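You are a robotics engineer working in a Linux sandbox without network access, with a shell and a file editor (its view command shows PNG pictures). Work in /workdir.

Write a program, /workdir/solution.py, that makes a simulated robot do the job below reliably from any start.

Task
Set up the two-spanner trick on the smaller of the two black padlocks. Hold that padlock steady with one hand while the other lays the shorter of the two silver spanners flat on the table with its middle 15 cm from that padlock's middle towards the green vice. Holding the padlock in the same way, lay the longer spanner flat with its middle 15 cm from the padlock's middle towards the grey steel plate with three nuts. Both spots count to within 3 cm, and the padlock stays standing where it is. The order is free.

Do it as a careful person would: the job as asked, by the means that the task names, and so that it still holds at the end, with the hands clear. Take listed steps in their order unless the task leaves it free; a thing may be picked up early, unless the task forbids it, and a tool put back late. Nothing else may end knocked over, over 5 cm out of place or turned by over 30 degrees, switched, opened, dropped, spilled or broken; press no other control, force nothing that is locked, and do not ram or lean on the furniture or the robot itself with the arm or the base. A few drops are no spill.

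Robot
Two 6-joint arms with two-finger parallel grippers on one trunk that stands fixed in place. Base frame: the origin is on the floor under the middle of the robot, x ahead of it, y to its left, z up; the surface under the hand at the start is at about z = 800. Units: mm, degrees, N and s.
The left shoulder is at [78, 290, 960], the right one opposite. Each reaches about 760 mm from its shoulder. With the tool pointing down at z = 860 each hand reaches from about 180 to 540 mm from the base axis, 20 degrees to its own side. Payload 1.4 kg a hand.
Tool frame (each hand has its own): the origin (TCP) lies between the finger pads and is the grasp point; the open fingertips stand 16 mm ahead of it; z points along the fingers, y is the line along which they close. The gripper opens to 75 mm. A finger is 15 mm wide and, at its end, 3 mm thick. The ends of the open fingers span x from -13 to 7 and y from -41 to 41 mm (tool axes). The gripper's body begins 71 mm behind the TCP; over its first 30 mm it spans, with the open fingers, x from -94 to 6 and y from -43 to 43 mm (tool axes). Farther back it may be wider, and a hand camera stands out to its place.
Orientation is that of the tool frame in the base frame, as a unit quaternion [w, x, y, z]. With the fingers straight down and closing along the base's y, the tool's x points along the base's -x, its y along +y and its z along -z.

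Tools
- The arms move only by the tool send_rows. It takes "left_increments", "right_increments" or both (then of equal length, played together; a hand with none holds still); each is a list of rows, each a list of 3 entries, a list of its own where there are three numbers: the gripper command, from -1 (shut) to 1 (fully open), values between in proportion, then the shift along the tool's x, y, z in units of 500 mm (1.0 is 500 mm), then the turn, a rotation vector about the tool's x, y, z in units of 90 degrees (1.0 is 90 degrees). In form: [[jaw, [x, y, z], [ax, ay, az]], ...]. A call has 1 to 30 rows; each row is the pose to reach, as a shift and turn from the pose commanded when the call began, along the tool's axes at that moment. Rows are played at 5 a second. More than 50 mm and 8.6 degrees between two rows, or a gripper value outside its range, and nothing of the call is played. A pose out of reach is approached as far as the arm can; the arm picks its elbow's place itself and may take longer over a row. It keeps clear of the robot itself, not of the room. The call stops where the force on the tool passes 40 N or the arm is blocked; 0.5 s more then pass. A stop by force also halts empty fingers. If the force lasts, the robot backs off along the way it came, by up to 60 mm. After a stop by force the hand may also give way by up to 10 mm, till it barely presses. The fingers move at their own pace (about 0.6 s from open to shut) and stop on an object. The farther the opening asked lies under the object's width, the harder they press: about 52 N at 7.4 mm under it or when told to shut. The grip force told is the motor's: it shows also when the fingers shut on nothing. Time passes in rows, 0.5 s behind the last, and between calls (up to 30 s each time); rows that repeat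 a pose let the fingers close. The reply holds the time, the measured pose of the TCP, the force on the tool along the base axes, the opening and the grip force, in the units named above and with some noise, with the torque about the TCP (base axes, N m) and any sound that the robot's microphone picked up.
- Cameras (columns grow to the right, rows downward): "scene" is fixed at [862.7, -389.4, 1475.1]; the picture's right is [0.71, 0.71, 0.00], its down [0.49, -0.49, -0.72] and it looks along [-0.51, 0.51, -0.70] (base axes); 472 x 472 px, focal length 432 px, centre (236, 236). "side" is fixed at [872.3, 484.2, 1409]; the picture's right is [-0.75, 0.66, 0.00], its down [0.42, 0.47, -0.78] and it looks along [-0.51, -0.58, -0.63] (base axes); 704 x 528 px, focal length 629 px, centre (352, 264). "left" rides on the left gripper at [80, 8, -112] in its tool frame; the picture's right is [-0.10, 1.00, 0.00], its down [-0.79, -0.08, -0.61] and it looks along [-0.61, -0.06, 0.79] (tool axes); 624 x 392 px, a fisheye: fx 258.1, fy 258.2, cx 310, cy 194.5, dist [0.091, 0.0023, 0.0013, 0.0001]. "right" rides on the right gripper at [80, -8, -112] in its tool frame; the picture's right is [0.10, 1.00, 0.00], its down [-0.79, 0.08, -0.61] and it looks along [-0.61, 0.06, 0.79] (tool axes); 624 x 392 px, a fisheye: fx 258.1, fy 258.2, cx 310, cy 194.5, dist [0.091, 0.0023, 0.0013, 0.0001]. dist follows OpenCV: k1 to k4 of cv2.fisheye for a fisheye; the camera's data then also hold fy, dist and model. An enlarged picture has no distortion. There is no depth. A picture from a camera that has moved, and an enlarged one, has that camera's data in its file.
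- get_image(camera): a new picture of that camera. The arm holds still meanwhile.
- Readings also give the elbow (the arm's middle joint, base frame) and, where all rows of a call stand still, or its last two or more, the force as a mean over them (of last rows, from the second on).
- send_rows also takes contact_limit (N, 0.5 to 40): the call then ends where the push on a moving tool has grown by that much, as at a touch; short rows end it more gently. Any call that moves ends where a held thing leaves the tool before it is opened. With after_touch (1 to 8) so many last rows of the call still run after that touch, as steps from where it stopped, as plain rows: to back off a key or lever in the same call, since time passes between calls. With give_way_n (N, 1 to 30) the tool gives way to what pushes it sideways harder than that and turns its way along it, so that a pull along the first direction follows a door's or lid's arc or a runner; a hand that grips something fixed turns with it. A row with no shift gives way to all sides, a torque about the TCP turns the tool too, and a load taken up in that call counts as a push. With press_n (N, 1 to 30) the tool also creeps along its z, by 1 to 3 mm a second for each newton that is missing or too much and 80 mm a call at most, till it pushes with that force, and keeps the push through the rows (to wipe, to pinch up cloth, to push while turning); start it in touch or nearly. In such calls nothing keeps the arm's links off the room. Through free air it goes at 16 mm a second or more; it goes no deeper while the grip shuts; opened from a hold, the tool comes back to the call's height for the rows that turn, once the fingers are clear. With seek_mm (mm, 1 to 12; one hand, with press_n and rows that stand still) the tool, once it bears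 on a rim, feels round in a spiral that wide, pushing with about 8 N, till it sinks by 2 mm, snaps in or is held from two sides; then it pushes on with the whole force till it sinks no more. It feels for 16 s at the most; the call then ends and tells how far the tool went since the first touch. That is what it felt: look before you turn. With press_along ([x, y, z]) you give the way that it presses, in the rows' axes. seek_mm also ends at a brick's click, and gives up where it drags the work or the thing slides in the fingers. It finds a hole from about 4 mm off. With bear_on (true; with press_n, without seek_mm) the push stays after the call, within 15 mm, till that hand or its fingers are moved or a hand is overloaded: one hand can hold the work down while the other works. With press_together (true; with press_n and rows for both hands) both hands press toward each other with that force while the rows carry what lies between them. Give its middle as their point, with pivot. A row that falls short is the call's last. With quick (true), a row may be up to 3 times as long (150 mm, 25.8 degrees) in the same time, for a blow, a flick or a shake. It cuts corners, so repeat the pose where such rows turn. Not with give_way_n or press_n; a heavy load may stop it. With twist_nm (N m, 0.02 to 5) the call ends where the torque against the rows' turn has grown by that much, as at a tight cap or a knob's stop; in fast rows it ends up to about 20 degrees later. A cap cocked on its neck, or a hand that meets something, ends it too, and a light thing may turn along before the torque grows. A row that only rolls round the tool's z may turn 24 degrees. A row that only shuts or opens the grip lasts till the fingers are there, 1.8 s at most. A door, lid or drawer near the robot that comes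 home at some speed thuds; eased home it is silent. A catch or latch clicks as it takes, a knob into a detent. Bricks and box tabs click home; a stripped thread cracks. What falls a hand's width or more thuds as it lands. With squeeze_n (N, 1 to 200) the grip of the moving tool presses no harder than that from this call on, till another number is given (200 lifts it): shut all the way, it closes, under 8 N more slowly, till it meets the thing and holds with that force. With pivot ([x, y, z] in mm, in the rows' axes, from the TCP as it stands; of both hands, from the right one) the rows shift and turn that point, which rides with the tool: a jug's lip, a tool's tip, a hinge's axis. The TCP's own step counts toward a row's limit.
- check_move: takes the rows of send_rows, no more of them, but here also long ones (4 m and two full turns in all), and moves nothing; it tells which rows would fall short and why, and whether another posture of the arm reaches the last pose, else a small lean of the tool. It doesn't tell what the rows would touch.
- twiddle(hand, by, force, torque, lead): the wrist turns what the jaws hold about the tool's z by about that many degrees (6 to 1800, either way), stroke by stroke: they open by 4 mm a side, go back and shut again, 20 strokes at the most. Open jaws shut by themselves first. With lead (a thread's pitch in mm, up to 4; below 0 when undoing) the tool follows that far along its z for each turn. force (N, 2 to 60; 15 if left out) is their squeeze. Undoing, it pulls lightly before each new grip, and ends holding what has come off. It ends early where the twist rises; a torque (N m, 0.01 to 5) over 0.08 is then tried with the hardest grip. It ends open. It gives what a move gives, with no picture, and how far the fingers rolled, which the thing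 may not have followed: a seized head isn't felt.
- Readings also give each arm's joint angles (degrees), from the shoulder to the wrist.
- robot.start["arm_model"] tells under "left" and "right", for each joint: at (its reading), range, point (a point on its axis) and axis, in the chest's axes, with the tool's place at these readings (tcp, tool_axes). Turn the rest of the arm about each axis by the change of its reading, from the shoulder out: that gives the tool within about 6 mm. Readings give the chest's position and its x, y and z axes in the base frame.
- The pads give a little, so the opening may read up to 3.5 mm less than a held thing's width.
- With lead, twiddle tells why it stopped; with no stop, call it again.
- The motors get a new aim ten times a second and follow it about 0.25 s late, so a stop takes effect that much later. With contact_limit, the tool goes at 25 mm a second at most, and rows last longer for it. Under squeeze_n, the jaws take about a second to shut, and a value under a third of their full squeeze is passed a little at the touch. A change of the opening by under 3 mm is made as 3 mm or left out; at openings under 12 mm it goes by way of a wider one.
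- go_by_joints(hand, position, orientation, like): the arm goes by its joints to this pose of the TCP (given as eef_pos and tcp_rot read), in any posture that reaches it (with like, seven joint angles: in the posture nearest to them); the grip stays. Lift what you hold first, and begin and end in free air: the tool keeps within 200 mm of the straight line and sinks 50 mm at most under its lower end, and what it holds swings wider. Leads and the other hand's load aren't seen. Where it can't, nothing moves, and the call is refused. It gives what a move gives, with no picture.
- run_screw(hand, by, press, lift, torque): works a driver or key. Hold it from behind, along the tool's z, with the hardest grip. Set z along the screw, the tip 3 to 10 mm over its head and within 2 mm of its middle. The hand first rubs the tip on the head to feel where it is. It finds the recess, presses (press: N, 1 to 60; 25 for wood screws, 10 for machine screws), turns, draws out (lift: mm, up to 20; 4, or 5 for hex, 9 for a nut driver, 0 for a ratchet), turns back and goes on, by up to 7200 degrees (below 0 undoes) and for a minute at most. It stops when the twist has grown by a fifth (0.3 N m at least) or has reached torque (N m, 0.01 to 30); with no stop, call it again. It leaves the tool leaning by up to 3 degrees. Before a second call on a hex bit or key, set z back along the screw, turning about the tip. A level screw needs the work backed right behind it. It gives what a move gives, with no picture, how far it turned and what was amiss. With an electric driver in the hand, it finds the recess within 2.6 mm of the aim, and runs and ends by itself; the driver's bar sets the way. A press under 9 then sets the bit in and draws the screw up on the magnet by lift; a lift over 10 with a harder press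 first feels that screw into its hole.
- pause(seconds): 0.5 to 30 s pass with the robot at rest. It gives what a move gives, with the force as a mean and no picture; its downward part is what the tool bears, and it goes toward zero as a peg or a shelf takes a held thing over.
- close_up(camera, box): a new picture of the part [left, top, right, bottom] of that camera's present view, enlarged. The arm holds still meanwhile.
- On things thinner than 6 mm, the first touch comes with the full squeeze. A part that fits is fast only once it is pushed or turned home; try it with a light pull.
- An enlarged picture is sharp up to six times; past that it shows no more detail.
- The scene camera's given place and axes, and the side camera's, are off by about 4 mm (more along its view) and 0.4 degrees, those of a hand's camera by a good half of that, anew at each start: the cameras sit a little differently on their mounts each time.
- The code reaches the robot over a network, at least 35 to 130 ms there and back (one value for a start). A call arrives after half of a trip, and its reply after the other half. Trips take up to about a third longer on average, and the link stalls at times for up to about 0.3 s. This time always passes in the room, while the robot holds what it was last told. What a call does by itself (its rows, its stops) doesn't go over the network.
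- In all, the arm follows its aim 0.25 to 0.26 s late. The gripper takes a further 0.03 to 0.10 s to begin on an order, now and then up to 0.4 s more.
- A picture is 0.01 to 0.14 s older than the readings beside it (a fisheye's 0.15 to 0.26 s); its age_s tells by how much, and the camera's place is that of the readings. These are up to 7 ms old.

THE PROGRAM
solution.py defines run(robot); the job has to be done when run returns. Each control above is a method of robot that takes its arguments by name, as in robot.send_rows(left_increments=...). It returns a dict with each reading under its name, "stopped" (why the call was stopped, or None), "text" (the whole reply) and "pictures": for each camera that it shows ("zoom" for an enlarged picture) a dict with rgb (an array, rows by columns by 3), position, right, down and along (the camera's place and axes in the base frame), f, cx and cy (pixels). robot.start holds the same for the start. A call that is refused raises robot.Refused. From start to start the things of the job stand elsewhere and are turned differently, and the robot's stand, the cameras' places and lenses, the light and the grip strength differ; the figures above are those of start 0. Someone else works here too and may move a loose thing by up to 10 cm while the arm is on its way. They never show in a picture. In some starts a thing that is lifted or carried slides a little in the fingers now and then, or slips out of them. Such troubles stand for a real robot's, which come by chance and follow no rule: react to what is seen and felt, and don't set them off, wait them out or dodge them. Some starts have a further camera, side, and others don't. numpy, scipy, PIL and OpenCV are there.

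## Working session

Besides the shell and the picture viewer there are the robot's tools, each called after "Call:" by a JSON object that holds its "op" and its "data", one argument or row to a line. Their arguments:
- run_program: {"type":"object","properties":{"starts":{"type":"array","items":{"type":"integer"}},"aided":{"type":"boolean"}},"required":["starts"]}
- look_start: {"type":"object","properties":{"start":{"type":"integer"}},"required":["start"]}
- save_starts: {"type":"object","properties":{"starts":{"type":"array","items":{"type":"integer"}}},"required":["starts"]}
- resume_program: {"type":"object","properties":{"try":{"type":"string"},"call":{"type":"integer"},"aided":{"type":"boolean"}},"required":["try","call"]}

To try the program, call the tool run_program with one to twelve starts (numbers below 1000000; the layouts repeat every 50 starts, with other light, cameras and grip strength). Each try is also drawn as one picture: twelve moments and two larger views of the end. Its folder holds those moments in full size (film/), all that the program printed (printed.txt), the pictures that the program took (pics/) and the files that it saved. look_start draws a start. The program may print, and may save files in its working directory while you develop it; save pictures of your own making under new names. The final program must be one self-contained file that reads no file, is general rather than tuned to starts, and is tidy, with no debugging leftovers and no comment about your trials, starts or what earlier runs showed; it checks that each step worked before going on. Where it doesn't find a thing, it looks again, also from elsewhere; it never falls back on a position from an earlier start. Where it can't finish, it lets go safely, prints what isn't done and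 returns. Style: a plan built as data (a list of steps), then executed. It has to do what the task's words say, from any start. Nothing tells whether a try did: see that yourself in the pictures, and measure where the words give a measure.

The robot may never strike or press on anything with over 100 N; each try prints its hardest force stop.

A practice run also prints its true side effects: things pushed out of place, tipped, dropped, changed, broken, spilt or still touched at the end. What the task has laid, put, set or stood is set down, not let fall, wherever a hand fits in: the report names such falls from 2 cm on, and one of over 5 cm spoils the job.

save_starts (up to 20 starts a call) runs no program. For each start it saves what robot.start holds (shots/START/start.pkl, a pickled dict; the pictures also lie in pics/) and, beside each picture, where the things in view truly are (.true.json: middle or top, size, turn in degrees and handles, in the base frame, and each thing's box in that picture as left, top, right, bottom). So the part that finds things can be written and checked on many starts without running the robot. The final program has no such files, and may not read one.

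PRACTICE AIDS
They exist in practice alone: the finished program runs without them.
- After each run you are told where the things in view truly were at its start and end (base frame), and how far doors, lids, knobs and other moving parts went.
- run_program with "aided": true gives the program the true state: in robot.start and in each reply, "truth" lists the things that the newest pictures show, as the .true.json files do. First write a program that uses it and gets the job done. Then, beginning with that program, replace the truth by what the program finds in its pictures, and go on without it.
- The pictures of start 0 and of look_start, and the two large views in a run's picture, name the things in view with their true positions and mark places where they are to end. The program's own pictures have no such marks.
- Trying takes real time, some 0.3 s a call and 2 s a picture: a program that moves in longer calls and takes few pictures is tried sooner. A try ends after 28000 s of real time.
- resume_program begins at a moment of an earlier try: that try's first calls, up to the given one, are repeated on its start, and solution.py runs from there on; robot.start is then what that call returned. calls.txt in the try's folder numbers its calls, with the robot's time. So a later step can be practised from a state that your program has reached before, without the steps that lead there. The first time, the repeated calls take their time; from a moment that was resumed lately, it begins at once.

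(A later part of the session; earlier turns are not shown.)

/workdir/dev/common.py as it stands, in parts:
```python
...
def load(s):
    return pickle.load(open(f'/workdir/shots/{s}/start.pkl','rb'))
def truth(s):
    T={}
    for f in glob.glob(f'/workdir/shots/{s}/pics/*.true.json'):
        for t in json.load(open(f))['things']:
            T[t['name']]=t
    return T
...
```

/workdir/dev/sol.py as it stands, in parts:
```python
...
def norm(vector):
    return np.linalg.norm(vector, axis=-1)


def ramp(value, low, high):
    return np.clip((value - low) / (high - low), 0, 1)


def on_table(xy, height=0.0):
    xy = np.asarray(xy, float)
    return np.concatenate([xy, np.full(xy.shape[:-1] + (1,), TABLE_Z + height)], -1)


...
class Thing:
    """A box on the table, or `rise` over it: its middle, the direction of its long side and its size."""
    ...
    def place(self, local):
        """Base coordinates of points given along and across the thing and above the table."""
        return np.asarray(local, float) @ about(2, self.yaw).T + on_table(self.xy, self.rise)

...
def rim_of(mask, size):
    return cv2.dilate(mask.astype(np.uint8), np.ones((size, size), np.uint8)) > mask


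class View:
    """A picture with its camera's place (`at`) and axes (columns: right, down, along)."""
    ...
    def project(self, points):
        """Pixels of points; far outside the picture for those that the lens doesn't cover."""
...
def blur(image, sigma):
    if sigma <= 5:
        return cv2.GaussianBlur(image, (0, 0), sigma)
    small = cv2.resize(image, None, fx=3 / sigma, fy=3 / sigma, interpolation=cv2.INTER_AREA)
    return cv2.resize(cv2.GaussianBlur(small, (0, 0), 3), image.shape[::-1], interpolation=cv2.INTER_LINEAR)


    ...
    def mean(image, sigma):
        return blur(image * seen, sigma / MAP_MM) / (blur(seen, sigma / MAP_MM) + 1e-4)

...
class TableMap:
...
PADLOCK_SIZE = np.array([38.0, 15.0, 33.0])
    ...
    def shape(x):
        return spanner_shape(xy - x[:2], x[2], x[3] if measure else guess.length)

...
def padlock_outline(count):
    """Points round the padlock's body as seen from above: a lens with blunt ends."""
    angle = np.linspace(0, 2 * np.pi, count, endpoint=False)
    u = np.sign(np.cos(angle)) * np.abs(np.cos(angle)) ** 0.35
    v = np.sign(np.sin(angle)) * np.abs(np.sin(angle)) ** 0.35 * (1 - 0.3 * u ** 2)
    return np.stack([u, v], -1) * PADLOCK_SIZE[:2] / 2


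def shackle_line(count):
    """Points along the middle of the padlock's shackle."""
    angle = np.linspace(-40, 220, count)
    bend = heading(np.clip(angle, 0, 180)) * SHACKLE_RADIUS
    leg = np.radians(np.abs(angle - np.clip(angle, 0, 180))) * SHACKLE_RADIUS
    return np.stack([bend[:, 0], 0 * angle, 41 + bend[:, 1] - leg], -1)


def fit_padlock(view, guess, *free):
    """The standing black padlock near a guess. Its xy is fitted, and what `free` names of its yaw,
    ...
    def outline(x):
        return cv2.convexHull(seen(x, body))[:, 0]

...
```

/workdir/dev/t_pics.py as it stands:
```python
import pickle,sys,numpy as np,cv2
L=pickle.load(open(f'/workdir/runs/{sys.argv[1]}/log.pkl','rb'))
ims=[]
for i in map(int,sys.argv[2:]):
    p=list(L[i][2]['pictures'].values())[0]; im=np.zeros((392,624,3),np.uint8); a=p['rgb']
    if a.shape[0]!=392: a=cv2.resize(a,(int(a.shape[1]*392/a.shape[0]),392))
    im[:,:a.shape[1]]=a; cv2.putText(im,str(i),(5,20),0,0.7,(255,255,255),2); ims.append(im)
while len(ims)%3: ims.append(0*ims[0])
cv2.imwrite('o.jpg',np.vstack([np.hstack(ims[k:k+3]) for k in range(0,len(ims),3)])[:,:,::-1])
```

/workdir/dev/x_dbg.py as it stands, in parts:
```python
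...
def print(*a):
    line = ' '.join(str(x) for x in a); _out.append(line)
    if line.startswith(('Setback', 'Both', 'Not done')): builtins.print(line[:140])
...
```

View /workdir/dev/o.jpg

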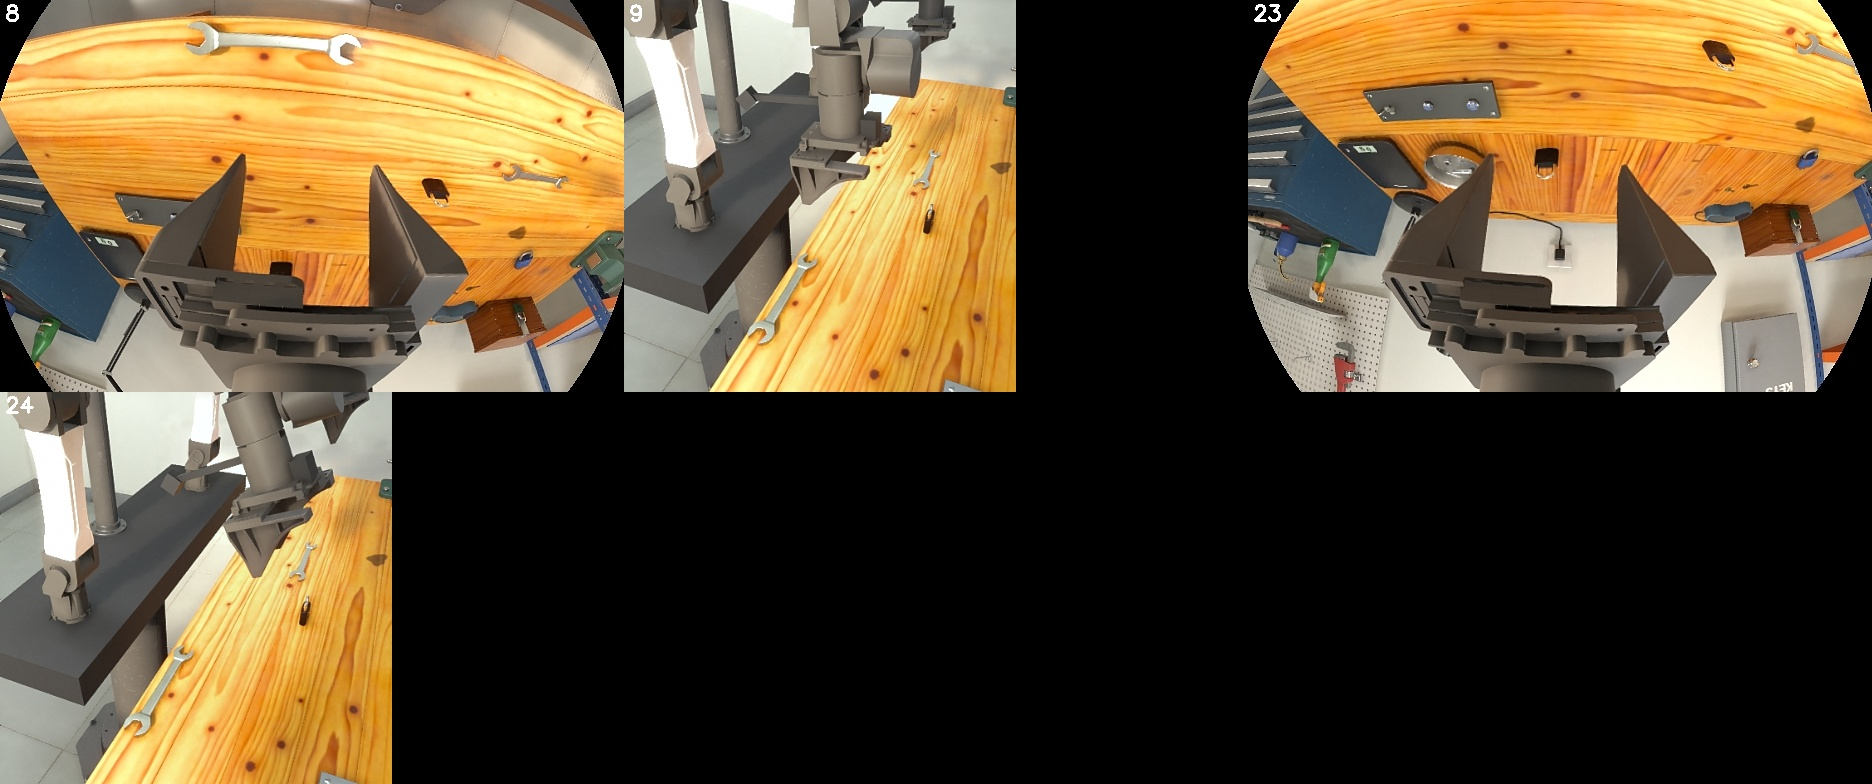

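```bash
cd /workdir/dev && python3 t_pics.py 016_start322 10 12 13 15 11 14; python3 - <<'E'
import pickle,numpy as np
from sol import *
L=pickle.load(open('../runs/016_start322/log.pkl','rb'))
for i in (10,11,12,13,14,15):
    print(i,L[i][0],L[i][1])
    v=View(L[i][2]['pictures']['zoom']); h=v.rgb.shape[0]//2
    print(v.wood_red,v.wood_orange,v.rgb[h-8:h+8,h-8:h+8].mean((0,1)))
E
```

```text
10 close_up {'camera': 'left', 'box': [86, 159, 149, 222]}
251.97568 169.46295 [79.53515625 43.98828125 12.8515625 ]
11 close_up {'camera': 'left', 'box': [292, 214, 359, 281]}
224.25201 171.4216 [51.484375   45.52734375 42.95703125]
12 close_up {'camera': 'left', 'box': [86, 240, 136, 290]}
241.73045 164.04358 [54.484375   36.98046875 21.46484375]
13 close_up {'camera': 'right', 'box': [394, 148, 474, 227]}
254.80449 161.9961 [74.11328125 39.2578125  12.6484375 ]
14 close_up {'camera': 'right', 'box': [495, 233, 545, 283]}
241.70563 185.96687 [75.87890625 48.83984375 55.32421875]
15 close_up {'camera': 'scene', 'box': [323, 229, 406, 312]}
249.61133 153.13855 [72.19921875 40.60546875 22.56640625]
```

View /workdir/dev/o.jpg

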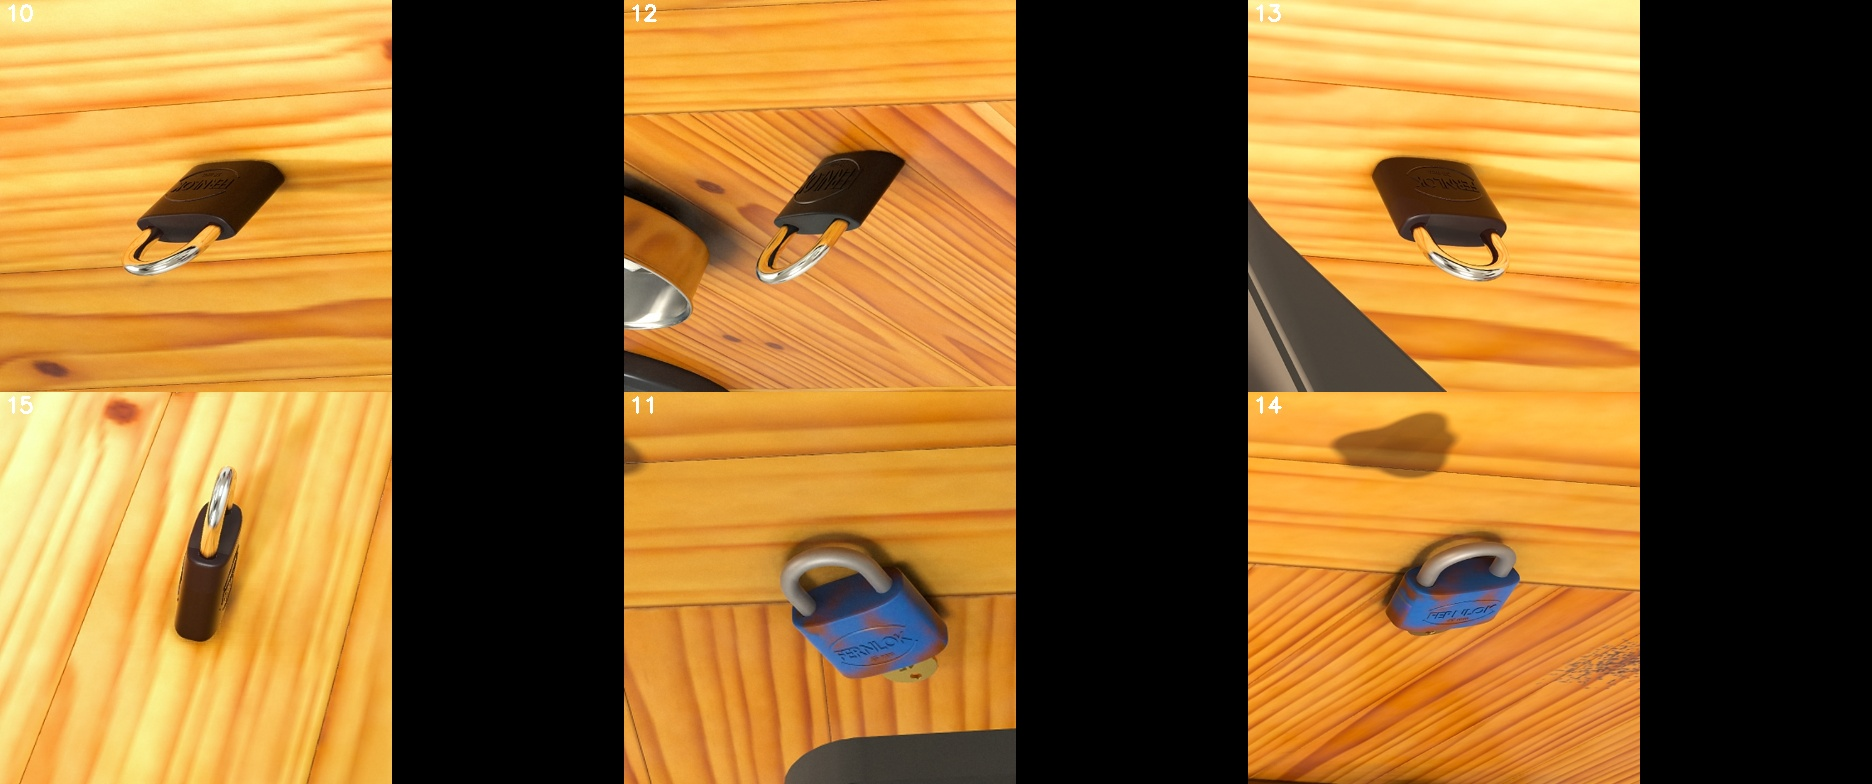

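```bash
cd /workdir/dev && cat replay.py; cat t_fit.py | head -40; df -h /workdir | tail -1; free -g | head -2
```

```text
"""Replays a logged run with its own solution and stores the arguments of the fits."""
import sys,pickle,importlib.util,os,io,contextlib
import numpy as np
class Refused(Exception): pass
class Fake:
    Refused=Refused
    def __init__(s,L): s.L=L; s.i=0; s.start=L[0][2]
    def __getattr__(s,name):
        def call(**kw):
            if s.i+1>=len(s.L) or s.L[s.i+1][0]!=name: raise KeyboardInterrupt
            s.i+=1; return s.L[s.i][2]
        return call
for run in sys.argv[1:]:
    spec=importlib.util.spec_from_file_location('m',f'/workdir/runs/{run}/solution.py'); m=importlib.util.module_from_spec(spec); sys.modules['m']=m; spec.loader.exec_module(m)
    L=pickle.load(open(f'/workdir/runs/{run}/log.pkl','rb')); R=Fake(L); out=[]
    def hook(name):
        f=getattr(m,name)
        def g(view,guess,*a,**k):
            r=f(view,guess,*a,**k)
            if not k and (not out or out[-1][1]!=R.i): out.append((name,R.i,view.at,view.axes,np.packbits(view.clear>0),vars(guess),a,vars(r)))
            return r
        setattr(m,name,g)
    hook('fit_padlock'); hook('fit_spanner')
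    m.Job.steps_=m.Job.steps
    R.log=[0]
    try:
        with contextlib.redirect_stdout(io.StringIO()): m._run(R)
    except KeyboardInterrupt: pass
    pickle.dump(out,open(f'sights/{run}.pkl','wb')); print(run,R.i,len(L),len(out),flush=True)
# replays logged runs: fits spanners in low hand views near their found places
from sol import *
import pickle,sys,re
np.set_printoptions(precision=1,suppress=True,linewidth=170)
for run,idx,guess in (('012_start57',[38,50,66,80,83,100,117],[(349,0)]*3+[(411,-12)]*4),('012_start62',[29,32,41,44],[(421,201)]*2+[(448,129)]*2)):
  L=pickle.load(open(f'/workdir/runs/{run}/log.pkl','rb'))
  rd=dict(L[0][2]); H={n:Hand(None,rd,n) for n in SIDES}; table=TableMap(View(rd['pictures']['scene']))
  for i,(n,kw,r) in enumerate(L):
    rd.update(r)
    for c,p in r.get('pictures',{}).items():
        if c in H and (i<20 or i in idx):
            v=H[c].see(p,table)
            if i not in idx: table.add(v); continue
            t=fit_spanner(v,Thing(np.array(guess[idx.index(i)],float),89,177,35,8)); print(run,i,t.xy,round(t.yaw),'%.2f'%t.match)
/dev/vda        252G  6.6G   75G   9% /
               total        used        free      shared  buff/cache   available
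Mem:               3           0           2           0           0           3
```

```bash
cd /workdir/dev && export OMP_NUM_THREADS=1 OPENBLAS_NUM_THREADS=1 && (python3 replay.py $(ls ../runs | grep -E '^015') > rp1.txt 2>&1 & python3 replay.py $(ls ../runs | grep -E '^016') > rp2.txt 2>&1; wait); cat rp1.txt rp2.txt
```

```text
Still running in the background as job /tmp/bash_jobs.1000/81e23c73f420 (pid 7193).
```

```bash
cd /workdir/dev && cat rp1.txt rp2.txt; grep -vE 'settle|zoom' ../runs/016_start315/dbg.txt | cut -c1-230 | head -90
```

```text
015_start105 265 266 55
015_start200 199 200 34
015_start201 185 186 31
015_start203 148 149 32
015_start204 142 143 26
016_start315 309 310 58
016_start320 153 154 27
[9s #6]    look left True [ 2.6 -1.8 -2.8] [-4.3 15.2  2.6] at [ 290.5  298.3 1009.3    0.3    5.8   -0.1]
[11s #8]    look right True [0.4 1.2 4. ] [-5.5 10.3  2.1] at [ 288.5 -296.5 1011.2   -0.     4.9    0.8]
[28s #20]    look left True [ 3.2 -1.7 -2.2] [-5.6 10.8  4.3] at [ 388.8  295.9 1062.     5.7   25.1    0.6]
[29s #22]    look right True [-1.   1.7  3.6] [-6.1  9.1 -0.7] at [ 390.4 -301.  1057.4   -5.6   24.7   -1.5]
[48s #31] survey {'vice': '(619,634 y0 200x200 m1.00)', 'plate': '(518,-583 y-90 249x76 m0.99)', 'short spanner': '(484,180 y89 178x36 m0.93)', 'long spanner': '(488,-270 y89 204x41 m0.95)', 'padlock': '(604,-70 y-90 37x15 m0.93)'
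[48s #31] plan ['hold:r', 'take:l', 'carry:l', 'lay:l', 'rest:l', 'release:r', 'rest:r']
[59s #35]    look right True [-2.6  1.7  3.5] [-2.1  4.3 -5.2] at [583.3 -82.6 895.9   1.   31.5  -1.4]
[59s #35]     sight padlock 0.4 (604,-70 y89 37x15 m1.00) [-2.1  4.3 -5.2]
[59s #35]   approach right [[599.9, -69.5, 832.1, -0.3, 31.2, 0.1]]
[64s #38]    look right False [-2.6  1.7  3.5] [-2.1  4.3 -5.2] at [590.7 -74.7 862.2  -0.3  30.9  -0.7]
[64s #38]     sight padlock 1.0 (604,-70 y89 37x15 m1.00) [-1.6  3.9 -6. ]
[68s #41]    look right False [-2.6  1.7  3.5] [-1.6  3.9 -6. ] at [601.3 -68.7 834.3  -0.6  31.7   0.4]
[68s #41]     sight padlock 0.6 (604,-70 y89 37x15 m1.00) [-1.   3.6 -6.1]
[76s #45] hold right [598.9 -69.  827.2  -0.3  30.9   0. ] gap 37.6 8.8
[85s #49]    look left True [ 2.5 -3.1 -2.6] [-1.   8.  -0.4] at [468.7 191.5 883.4 -92.2  33.5   2. ]
[85s #49]     sight short spanner 1.3 (485,181 y89 178x36 m0.93) spot [607.2  80.4]
[85s #49]   approach left [[484.6, 188.6, 817.3, -91.1, 33.4, 0.4], [601.6, 85.3, 817.3, -42.4, 33.4, 0.4]]
[89s #52]    look left True [ 2.4 -3.1 -2.7] [-0.9  8.5 -1. ] at [478.9 189.5 844.  -91.4  33.8   0.5]
Setback: the short spanner isn't where it was
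[94s #54] release left [458.6 195.3 915.  -91.4  33.8   0.5] gap 36.1 0.0
[95s #56]    look left True [ 2.4 -3.  -2.7] [-1.5  8.5 -1.1] at [458.  195.3 915.  -91.3  33.8   0.4]
[105s #61]    look left True [ 2.5 -1.8 -3.1] [-4.1 14.6  1.8] at [ 287.2  306.4 1013.4   -0.3    3.9    0.1]
Setback: the short spanner is out of sight
[105s #62] release left [ 287.2  306.4 1013.4   -0.3    3.9    0.1] gap 75.0 0.0
[105s #62] release left [ 287.2  306.4 1013.4   -0.3    3.9    0.1] gap 75.0 0.0
[114s #65] release right [580.  -77.5 898.6  -0.2  31.    0.1] gap 60.7 0.1
[114s #65] release right [580.  -77.5 898.6  -0.2  31.    0.1] gap 60.7 0.1
[121s #69]    look left True [ 2.6 -1.8 -3.1] [-4.4 14.   2. ] at [ 287.6  305.9 1014.2   -0.2    4.1    0.2]
[122s #71]    look right True [0.5 1.  4. ] [-5.5 10.3  1.7] at [ 282.1 -293.2 1018.4    0.5    5.3    3.1]
[138s #78] survey {'vice': '(619,634 y0 200x200 m1.00)', 'plate': '(518,-583 y-90 249x76 m0.99)', 'short spanner': '(540,174 y83 165x33 m0.60)', 'long spanner': '(488,-270 y89 204x41 m0.94)', 'padlock': '(603,-68 y-88 37x15 m1.00)
[138s #78] plan ['hold:l', 'take:r', 'carry:r', 'lay:r', 'rest:r', 'release:l', 'rest:l']
[148s #82]    look left True [ 2.9 -2.2 -0.5] [-6.7  7.4  1.9] at [559.1 -50.1 904.6  -3.6  54.8  -0.1]
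[148s #82]     sight padlock 1.9 (605,-69 y-90 36x14 m1.00) [-6.7  7.4  1.9]
[148s #82]   approach left [[598.3, -68.0, 833.7, -6.8, 53.4, -0.4]]
[154s #86]    look left False [ 2.9 -2.2 -0.5] [-6.7  7.4  1.9] at [584.8 -58.1 865.4  -6.8  53.5  -0.6]
[154s #86]     sight padlock 2.6 (605,-69 y-90 36x14 m1.00) [-6.7  4.9  1.1]
[158s #89]    look left False [ 2.9 -2.2 -0.5] [-6.7  4.9  1.1] at [597.5 -68.1 833.1  -6.6  53.4  -0.6]
[158s #89]     sight padlock 2.8 (605,-69 y-90 36x14 m1.00) [-4.1  4.3  0.6]
[168s #95] hold left [599.3 -68.1 837.4  -6.9  53.4  -0.3] gap 37.4 8.2
[176s #99]    look right True [0.3 0.5 3.8] [ 0.2 10.8 -0.4] at [ 473.1 -275.6  885.4   88.6   17.8   -0.4]
[176s #99]     sight long spanner 0.6 (488,-269 y89 204x41 m0.94) spot [ 580.  -216.7]
[176s #99]   approach right [[487.7, -273.8, 817.4, 89.0, 17.8, -0.1], [577.2, -220.1, 817.4, 49.9, 17.8, -0.1]]
[181s #102]    look right True [0.4 0.5 3.7] [ 0.3 10.  -0.7] at [ 481.7 -274.6  842.5   89.    18.4   -0.3]
[181s #102]     sight long spanner 0.7 (488,-269 y89 204x41 m0.98) spot [ 580.  -216.7]
[192s #109] take right [ 484.2 -273.3  825.8   89.2   17.6    0.7] gap 15.0 55.0
[196s #111] carry right [ 578.7 -220.7  832.3   49.9   17.9   -0.1] gap 15.0 55.0
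[197s #113]    look right True [-0.5  0.9  3.7] [-1.   6.  -2.3] at [ 577.4 -224.7  830.8   49.9   17.    -0.5]
[208s #118] release right [ 561.2 -225.5  888.3   49.5   17.8   -1.2] gap 38.1 0.1
[209s #120]    look right True [-0.7  1.   3.7] [-1.   6.6 -2.3] at [ 561.3 -224.9  888.4   49.5   17.6   -1.3]
[209s #120]     sight long spanner 2.0 (581,-218 y49 204x41 m0.97) spot [ 580.  -216.7]
[209s #120] lay right [ 561.3 -224.9  888.4   49.5   17.6   -1.3] gap 38.1 0.0
[219s #124] release left [566.1 -43.6 908.2  -7.2  54.1  -0.7] gap 60.5 0.0
[226s #128]    look left True [ 2.7 -1.7 -3.1] [-4.1 14.4  2.1] at [ 287.5  309.6 1015.3   -2.8    4.7   -0.2]
[227s #130]    look right True [0.5 1.1 4. ] [-5.6 10.4  1.8] at [ 283.2 -296.6 1015.3    0.1    5.     1.6]
[251s #141]    look left True [ 3.2 -1.6 -1.9] [-5.5 12.8  4.2] at [ 388.7  298.2 1062.5    6.3   24.9    0.3]
[252s #143]    look right True [-1.1  1.6  3.7] [-6.1  9.2 -0.8] at [ 390.7 -302.  1058.    -5.6   24.7   -1.8]
[272s #150] survey {'vice': '(619,634 y0 200x200 m1.00)', 'plate': '(518,-583 y-90 249x76 m0.99)', 'short spanner': '(541,175 y82 179x36 m0.86)', 'long spanner': '(580,-219 y49 204x41 m0.96)', 'padlock': '(602,-67 y-88 37x15 m0.99
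[272s #150] plan ['take:l', 'carry:l', 'hold:r', 'carry:l', 'lay:l', 'rest:l', 'release:r', 'rest:r']
[284s #154]    look left True [ 2.3 -3.  -2.9] [-1.4  7.  -1. ] at [526.  181.1 883.6 -98.9  33.8   2. ]
[284s #154]     sight short spanner 2.1 (542,176 y82 179x36 m0.96) spot [606.   83.2]
[284s #154]   approach left [[542.9, 183.0, 817.5, -97.6, 33.5, 0.9], [600.7, 88.4, 817.5, -45.3, 33.5, 0.9]]
[290s #157]    look left True [ 2.3 -3.1 -2.9] [-1.4  7.1 -1.6] at [536.9 183.5 839.5 -98.1  34.1   1.3]
[290s #157]     sight short spanner 2.4 (542,174 y82 179x36 m0.83) spot [606.   83.2]
[301s #164] take left [542.9 181.2 826.6 -97.9  33.3   0.5] gap 13.0 54.4
Setback: the spanner slipped out of the left hand
[306s #167] release left [538.4 163.9 898.5 -74.9  33.7   0.9] gap 0.0 42.3
[306s #167] release left [538.4 163.9 898.5 -74.9  33.7   0.9] gap 0.0 42.3
[312s #169] release right [ 289.2 -300.1 1010.3   -0.1    4.7   -0.1] gap 75.0 0.1
[312s #169] release right [ 289.2 -300.1 1010.3   -0.1    4.7   -0.1] gap 75.0 0.1
[313s #171]    look left True [ 2.5 -1.7 -3. ] [-4.3 14.6  1.9] at [ 286.3  307.  1014.8    0.2    4.1    0. ]
[315s #173]    look right True [0.5 1.1 3.9] [-5.5  9.7  1.7] at [ 289.8 -299.6 1012.8    0.2    5.1    1.4]
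[315s #179] survey {'vice': '(619,634 y0 200x200 m1.00)', 'plate': '(518,-583 y-90 249x76 m0.99)', 'short spanner': '(550,163 y-86 167x33 m0.65)', 'long spanner': '(580,-219 y49 204x41 m0.96)', 'padlock': '(602,-67 y-88 37x15 m0.9
[315s #179] plan ['hold:r', 'take:l', 'carry:l', 'lay:l', 'rest:l', 'release:r', 'rest:r']
[340s #183]    look right True [-2.6  1.7  3.5] [-2.   4.4 -4.7] at [583.3 -80.6 898.3   2.6  31.8  -2.8]
[340s #183]     sight padlock 0.6 (603,-67 y89 37x14 m1.00) [-2.   4.4 -4.7]
[340s #183]   approach right [[598.9, -66.9, 831.8, -0.6, 31.2, 0.1]]
[348s #188]    look right False [-2.6  1.7  3.5] [-2.   4.4 -4.7] at [588.8 -70.2 858.9  -0.7  30.6   0.1]
[348s #188]     sight padlock 2.3 (603,-67 y89 37x14 m1.00) [-1.3  4.5 -6.9]
[354s #194]    look right False [-2.6  1.7  3.5] [-1.3  4.5 -6.9] at [598.4 -67.4 830.5  -0.5  31.   -0.1]
[354s #194]     sight padlock 0.4 (603,-67 y89 37x14 m1.00) [-1.   4.7 -7.2]
[360s #196] hold right [599.6 -66.9 831.4  -0.6  31.3  -0.2] gap 37.4 13.4
[368s #200]    look left True [ 2.6 -3.1 -2.1] [-0.7  9.4 -0.1] at [533.9 169.1 885.4 -85.7  33.    2. ]
[368s #200]     sight short spanner 3.9 (553,163 y-88 167x33 m0.89) spot [606.5  83. ]
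[368s #200]   approach left [[552.5, 169.9, 817.2, -87.5, 33.2, -0.0], [601.4, 87.7, 817.2, -42.4, 33.2, -0.0]]
[373s #203]    look left True [ 2.5 -3.1 -2.6] [-1.4  6.7 -1.3] at [543.3 166.  842.6 -88.2  33.3  -0.1]
[373s #203]     sight short spanner 4.2 (553,167 y-88 167x33 m0.82) spot [606.5  83. ]
[384s #210] take left [550.1 175.9 826.1 -87.3  32.2  -0.7] gap 13.0 55.0
Setback: the spanner slipped out of the left hand
[391s #213] release left [556.9 144.2 910.5 -68.3  34.    0.8] gap 0.0 41.8
[392s #215]    look left True [ 2.8 -2.9 -1.9] [-1.5  7.4 -0.1] at [556.8 144.9 911.8 -67.5  33.7   0.7]
```

View /workdir/runs/016_start315/film.png

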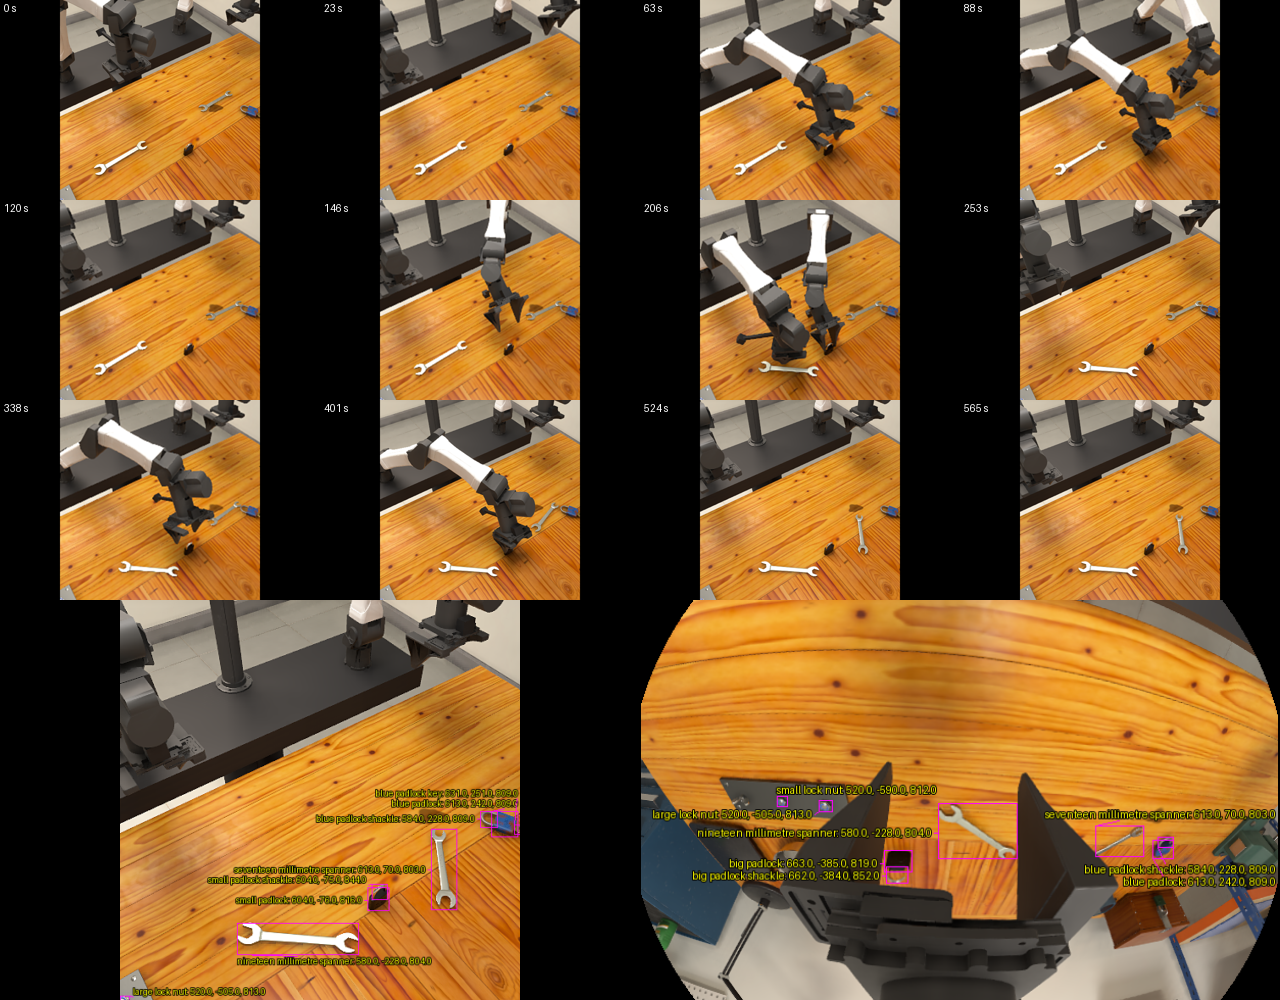

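```bash
cd /workdir/dev && python3 t_pics.py 016_start315 52 56 57 61 69 215; grep -vE 'settle|zoom' ../runs/016_start324/dbg.txt | cut -c1-200 | grep -B6 -A6 'out of sight'
```

```text
[57s #34]   approach left [[508.0, 94.4, 817.5, -90.7, 28.6, 0.3], [593.7, 99.6, 817.5, -49.7, 28.6, 0.3]]
[63s #38]    look left True [ 0.2  0.  -4.6] [ 3.6 13.5 -2.5] at [501.   95.9 840.2 -91.1  28.7   0.4]
Setback: the short spanner isn't where it was
[68s #40] release left [482.2 105.2 909.8 -90.8  28.6   0. ] gap 36.1 0.0
[69s #42]    look left True [ 0.   0.1 -4.8] [ 2.5 11.4 -2.5] at [481.1 103.1 909.9 -91.   28.8  -0.1]
[78s #47]    look left True [-0.9  2.1 -5.3] [-7.1 10.5  4.7] at [ 277.8  299.3 1018.3   -0.3    3.1   -1.2]
Setback: the short spanner is out of sight
[78s #48] release left [ 277.8  299.3 1018.3   -0.3    3.1   -1.2] gap 75.0 0.0
[78s #48] release left [ 277.8  299.3 1018.3   -0.3    3.1   -1.2] gap 75.0 0.0
[89s #52] release right [555.1 -62.8 897.6  -0.7  28.   -0.1] gap 60.5 0.1
[89s #52] release right [555.1 -62.8 897.6  -0.7  28.   -0.1] gap 60.5 0.1
[95s #56]    look left True [-0.7  2.5 -5.3] [-6.7 11.7  5.4] at [ 290.5  302.5 1011.2   -0.1    4.4    0.7]
[96s #58]    look right True [-1.7  0.4  0.3] [-4.2  0.8  3. ] at [ 284.6 -303.7 1018.7    1.1    5.3    0.4]
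```

View /workdir/dev/o.jpg

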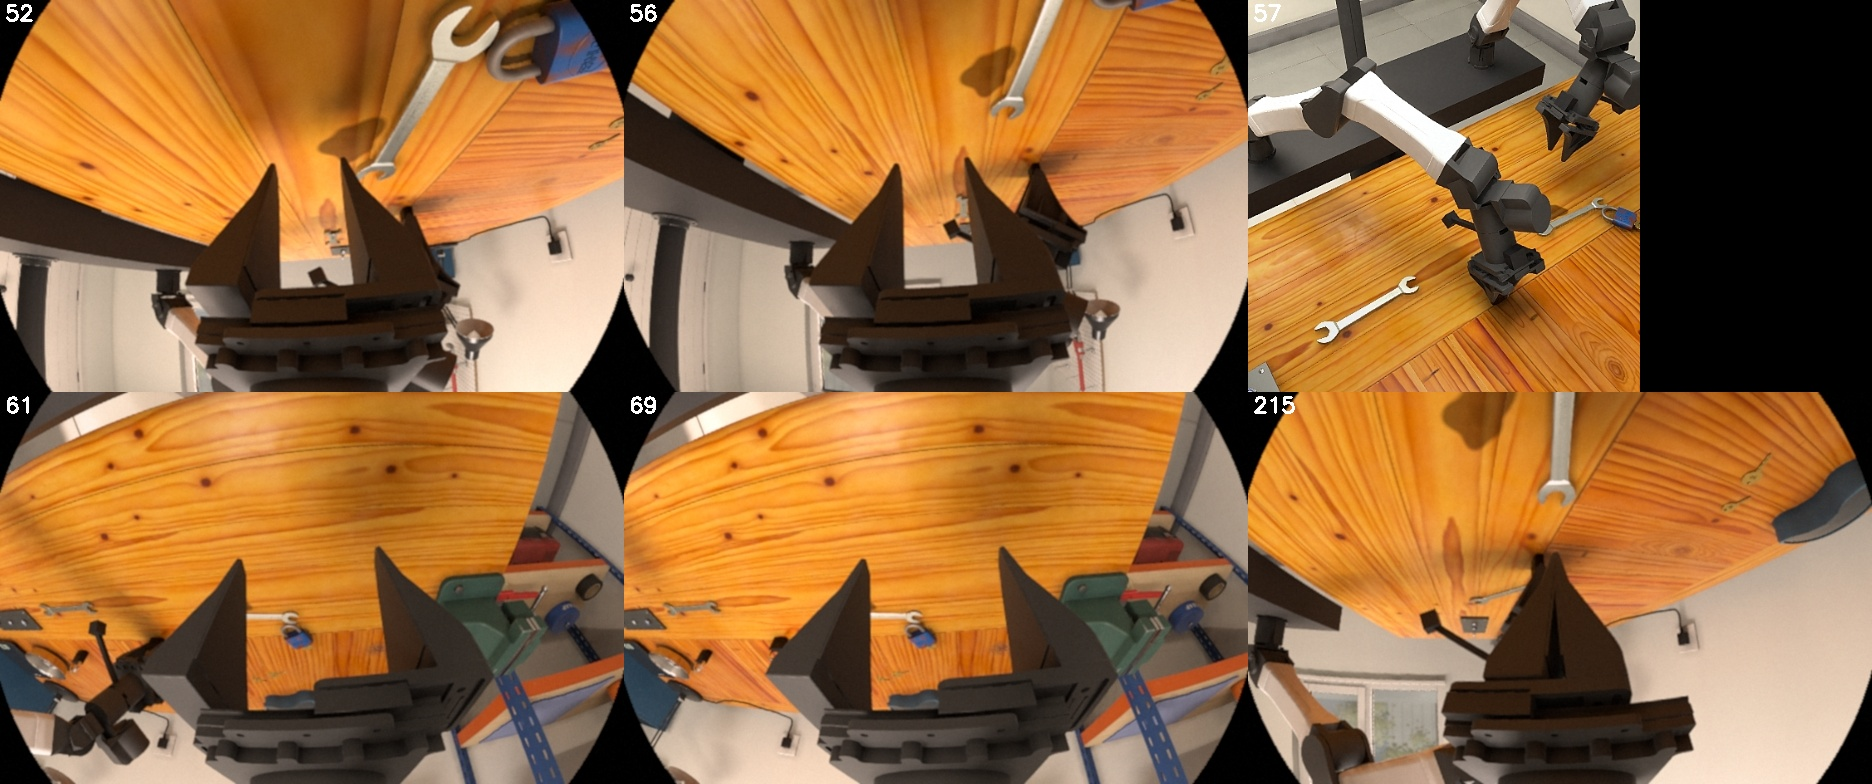

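```bash
cd /workdir/dev && cat rp1.txt rp2.txt
```

```text
015_start105 265 266 55
015_start200 199 200 34
015_start201 185 186 31
015_start203 148 149 32
015_start204 142 143 26
015_start209 189 190 35
015_start210 160 161 33
015_start211 177 178 27
015_start213 144 145 20
015_start214 154 155 32
015_start240 146 147 25
016_start315 309 310 58
016_start320 153 154 27
016_start322 474 475 110
016_start323 144 145 25
016_start324 184 185 33
016_start326 146 147 24
016_start327 185 186 36
016_start328 186 187 34
```

```bash
cd /workdir/dev && cat > mkset.py <<'E'
import pickle,glob,os,numpy as np,cv2
P,S=[],[]
for f in sorted(glob.glob('sights/*.pkl')):
    run=os.path.basename(f)[:-4]; L=pickle.load(open(f'../runs/{run}/log.pkl','rb'))
    for name,i,at,axes,clear,guess,free,res in pickle.load(open(f,'rb')):
        zoom=L[i][0]=='close_up'
        if zoom and i>(65 if '322' in run else 35): continue
        if run=='014_start105' and 190<i<400: continue
        pic=dict(list(L[i][2]['pictures'].values())[0])
        pic['rgb']=cv2.imencode('.png',pic['rgb'])[1]
        (P if name=='fit_padlock' else S).append((run,i,zoom,pic,at,axes,clear,guess,free,res))
pickle.dump(P,open('pad_set.pkl','wb')); pickle.dump(S,open('span_set.pkl','wb')); print(len(P),len(S))
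E
python3 mkset.py; cat > sets.py <<'E'
import pickle,numpy as np,cv2,sol
def views(name):
    for run,i,zoom,pic,at,axes,clear,guess,free,res in pickle.load(open(name,'rb')):
        v=sol.View(dict(pic,rgb=cv2.imdecode(pic['rgb'],1))); v.at,v.axes=at,axes; v.clear=np.unpackbits(clear)[:v.clear.size].reshape(v.clear.shape).astype(np.float32)
        yield run,i,zoom,v,sol.Thing(**guess),free,sol.Thing(**res)
E
cat > t_stat.py <<'E'
from sol import *
from sets import views
from common import truth
np.set_printoptions(precision=2,suppress=True,linewidth=200)
body = np.array([(*point, z) for point in padlock_outline(36) for z in (0, PADLOCK_SIZE[2])])
out={}
for run,i,zoom,v,g,free,r in views('pad_set.pkl'):
    if r.match<0.85 or not 33<r.length<50: continue
    def mask(s): 
        b=(body-[0,0,16.5])*s+[0,0,16.5]
        return cv2.fillConvexPoly(np.zeros(v.clear.shape,np.uint8),cv2.convexHull(v.project(r.place(b*r.length/38)).astype(np.int32)),1)>0
    sh=np.zeros(v.clear.shape,np.uint8); per=v.focal[0]/norm(r.place([0,0,16])-v.at)
    cv2.polylines(sh,[v.project(r.place(shackle_line(16)*r.length/38)).astype(np.int32)],False,1,int(10*per)+1)
    ok=(v.clear>0)&(sh==0)
    inn=mask(0.85)&ok; outer=(rim_of(mask(1.0),2*int(6*per)+1)&~rim_of(mask(1.0),2*int(2*per)+1))&ok
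    if inn.sum()<30 or outer.sum()<30: continue
    wg=np.percentile(v.green[v.woody>0],60)
    F=[v.red/v.wood_red,v.green/wg,v.orange/v.wood_orange]
    out.setdefault(run,[]).append([*(np.percentile(f[inn],90) for f in F),*(np.percentile(f[outer],10) for f in F),v.wood_red/255])
for run,a in out.items():
    a=np.array(a); print(run[4:],len(a),'in max',a[:,:3].max(0),'out min',a[:,3:6].min(0),'wood',a[:,6].max().round(2))
E
python3 t_stat.py
```

```text
473 246
start68 8 in max [0.25 0.33 0.22] out min [0.56 0.51 0.6 ] wood 0.93
start75 7 in max [0.28 0.4  0.27] out min [0.49 0.47 0.54] wood 0.99
start82 8 in max [0.33 0.47 0.21] out min [0.56 0.45 0.18] wood 0.91
start96 9 in max [0.29 0.41 0.24] out min [0.58 0.57 0.58] wood 0.91
start102 8 in max [0.33 0.4  0.31] out min [0.57 0.54 0.2 ] wood 0.95
start105 2 in max [0.27 0.39 0.22] out min [0.72 0.63 0.8 ] wood 0.88
start106 8 in max [0.29 0.42 0.27] out min [0.57 0.54 0.6 ] wood 0.93
start107 12 in max [0.3  0.41 0.23] out min [0.51 0.45 0.56] wood 0.88
start108 9 in max [0.34 0.45 0.34] out min [0.57 0.56 0.6 ] wood 0.99
start116 2 in max [0.3  0.44 0.22] out min [0.68 0.6  0.68] wood 0.87
start119 8 in max [0.31 0.41 0.32] out min [0.55 0.47 0.6 ] wood 0.88
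start131 8 in max [0.45 0.48 0.41] out min [0.67 0.5  0.04] wood 1.0
start105 11 in max [0.27 0.37 0.23] out min [0.4  0.37 0.04] wood 1.0
start200 11 in max [0.35 0.42 0.38] out min [0.55 0.44 0.17] wood 0.92
start201 8 in max [0.29 0.41 0.23] out min [0.57 0.52 0.58] wood 0.97
start203 8 in max [0.26 0.37 0.26] out min [0.49 0.48 0.53] wood 0.91
start204 8 in max [0.26 0.36 0.28] out min [0.48 0.38 0.6 ] wood 0.86
start209 8 in max [0.25 0.36 0.24] out min [0.47 0.44 0.5 ] wood 0.91
start210 8 in max [0.26 0.39 0.21] out min [0.47 0.42 0.53] wood 0.87
start211 11 in max [0.27 0.38 0.24] out min [0.48 0.44 0.59] wood 0.87
start213 8 in max [0.29 0.4  0.22] out min [0.41 0.31 0.27] wood 1.0
start214 8 in max [0.29 0.41 0.25] out min [0.58 0.45 0.56] wood 0.87
start240 8 in max [0.27 0.4  0.22] out min [0.49 0.44 0.55] wood 0.81
start243 8 in max [0.29 0.38 0.22] out min [0.48 0.48 0.04] wood 0.9
start315 14 in max [0.27 0.34 0.25] out min [0.33 0.38 0.22] wood 0.96
start320 8 in max [0.32 0.38 0.33] out min [0.49 0.44 0.21] wood 0.92
start322 3 in max [0.31 0.43 0.41] out min [0.27 0.24 0.28] wood 0.99
start323 8 in max [0.33 0.42 0.29] out min [0.4  0.3  0.48] wood 1.0
start324 11 in max [0.31 0.44 0.33] out min [0.39 0.34 0.44] wood 0.97
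start326 8 in max [0.34 0.4  0.36] out min [0.56 0.45 0.6 ] wood 1.0
start327 8 in max [0.28 0.38 0.22] out min [0.48 0.42 0.04] wood 0.99
start328 9 in max [0.28 0.39 0.24] out min [0.21 0.29 0.04] wood 0.99
start329 8 in max [0.29 0.41 0.26] out min [0.49 0.46 0.54] wood 0.97
start330 8 in max [0.32 0.43 0.33] out min [0.36 0.33 0.3 ] wood 0.99
start333 8 in max [0.3  0.44 0.21] out min [0.54 0.46 0.61] wood 0.85
start335 8 in max [0.31 0.46 0.29] out min [0.62 0.55 0.72] wood 0.99
```

```bash
cd /workdir/dev && cat > t_black2.py <<'E'
import sol,sys
from sol import *
from sets import views
from common import truth
np.set_printoptions(precision=1,suppress=True,linewidth=200)
V={'base':((.70,.45),(.65,.35),(.25,.4),True),
   'A':((.70,.45),(.80,.50),(.25,.4),True),
   'B':((.70,.45),(.80,.50),(.32,.45),True),
   'C':((.70,.45),(.70,.42),(.32,.45),True),
   'D':((.70,.45),(.65,.35),(.32,.45),True),
   'E':((.66,.42),(.9,.6),(.32,.45),True),
   'F':((.66,.42),(.75,.45),(.3,.42),True),
   }
def setv(k):
    r,o,w,_=V[k]
    def blackness(view, light=1.0):
        red, orange = view.red / view.wood_red / light, view.orange / view.wood_orange / light
        return np.minimum(ramp(red, *r), ramp(orange, *o))
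    def light_round(view, outline, reach):
        red = view.red / view.wood_red
        wood = (view.woody * ramp(red, *w)).astype(np.float32)
        cv2.fillConvexPoly(wood, outline.round().astype(np.int32), 0)
        return np.clip((blur(red * wood, reach) + 1e-3) / (blur(wood, reach) + 1e-3), 0.4, 1)
    sol.blackness,sol.light_round=blackness,light_round
for key in sys.argv[1:]:
    setv(key); rows={'small':[],'big':[],'false':[],'hover':[],'close':[]}
    for run,i,zoom,v,g,free,res in views('pad_set.pkl'):
        s=int(run.split('start')[1]); T=truth(s%50); tb=np.array(T['wooden table top']['top'][:2])
        f=fit_padlock(v,g,*free); err=norm(on_table(g.xy)-on_table(f.xy,f.rise))
        k=('small' if norm(g.xy-T['small padlock']['centre'][:2])<40 else 'big' if norm(g.xy-tb-[38,-235])<40 else 'false') if zoom else 'close' if 'rise' in free else 'hover'
        rows[k].append((s,i,err,f.length,f.match,f.rise))
    print('==',key)
    for k,a in rows.items():
        a=np.array(a); print(' ',k,len(a),'match',np.percentile(a[:,4],[0,5,50,90,100]).round(2).tolist(),end=' ')
        if k in('small','big','hover'): print('len',np.percentile(a[:,3],[0,5,50,95,100]),'worst',[(int(r[0]),int(r[1]),round(r[3]),round(r[4],2)) for r in a[np.argsort(-abs(a[:,3]-np.median(a[:,3])))[:4]].tolist()])
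        if k=='close': print('err',np.percentile(a[:,2],[50,90,100]),'rise',np.percentile(a[:,5],[0,10,50,90,100]),[(int(r[0]),int(r[1]),round(r[2],1)) for r in a[np.argsort(-a[:,2])[:4]].tolist()])
        if k=='false': print([(int(r[0]),int(r[1]),round(r[3]),round(r[4],2)) for r in a[np.argsort(-a[:,4])[:5]].tolist()])
    sys.stdout.flush()
E
export OMP_NUM_THREADS=1 OPENBLAS_NUM_THREADS=1; (python3 t_black2.py base B > a0.txt 2>&1 & python3 t_black2.py A E > a1.txt 2>&1; wait); cat a0.txt a1.txt
```

```text
Still running in the background as job /tmp/bash_jobs.1000/60cbc4839ff2 (pid 7627).
```

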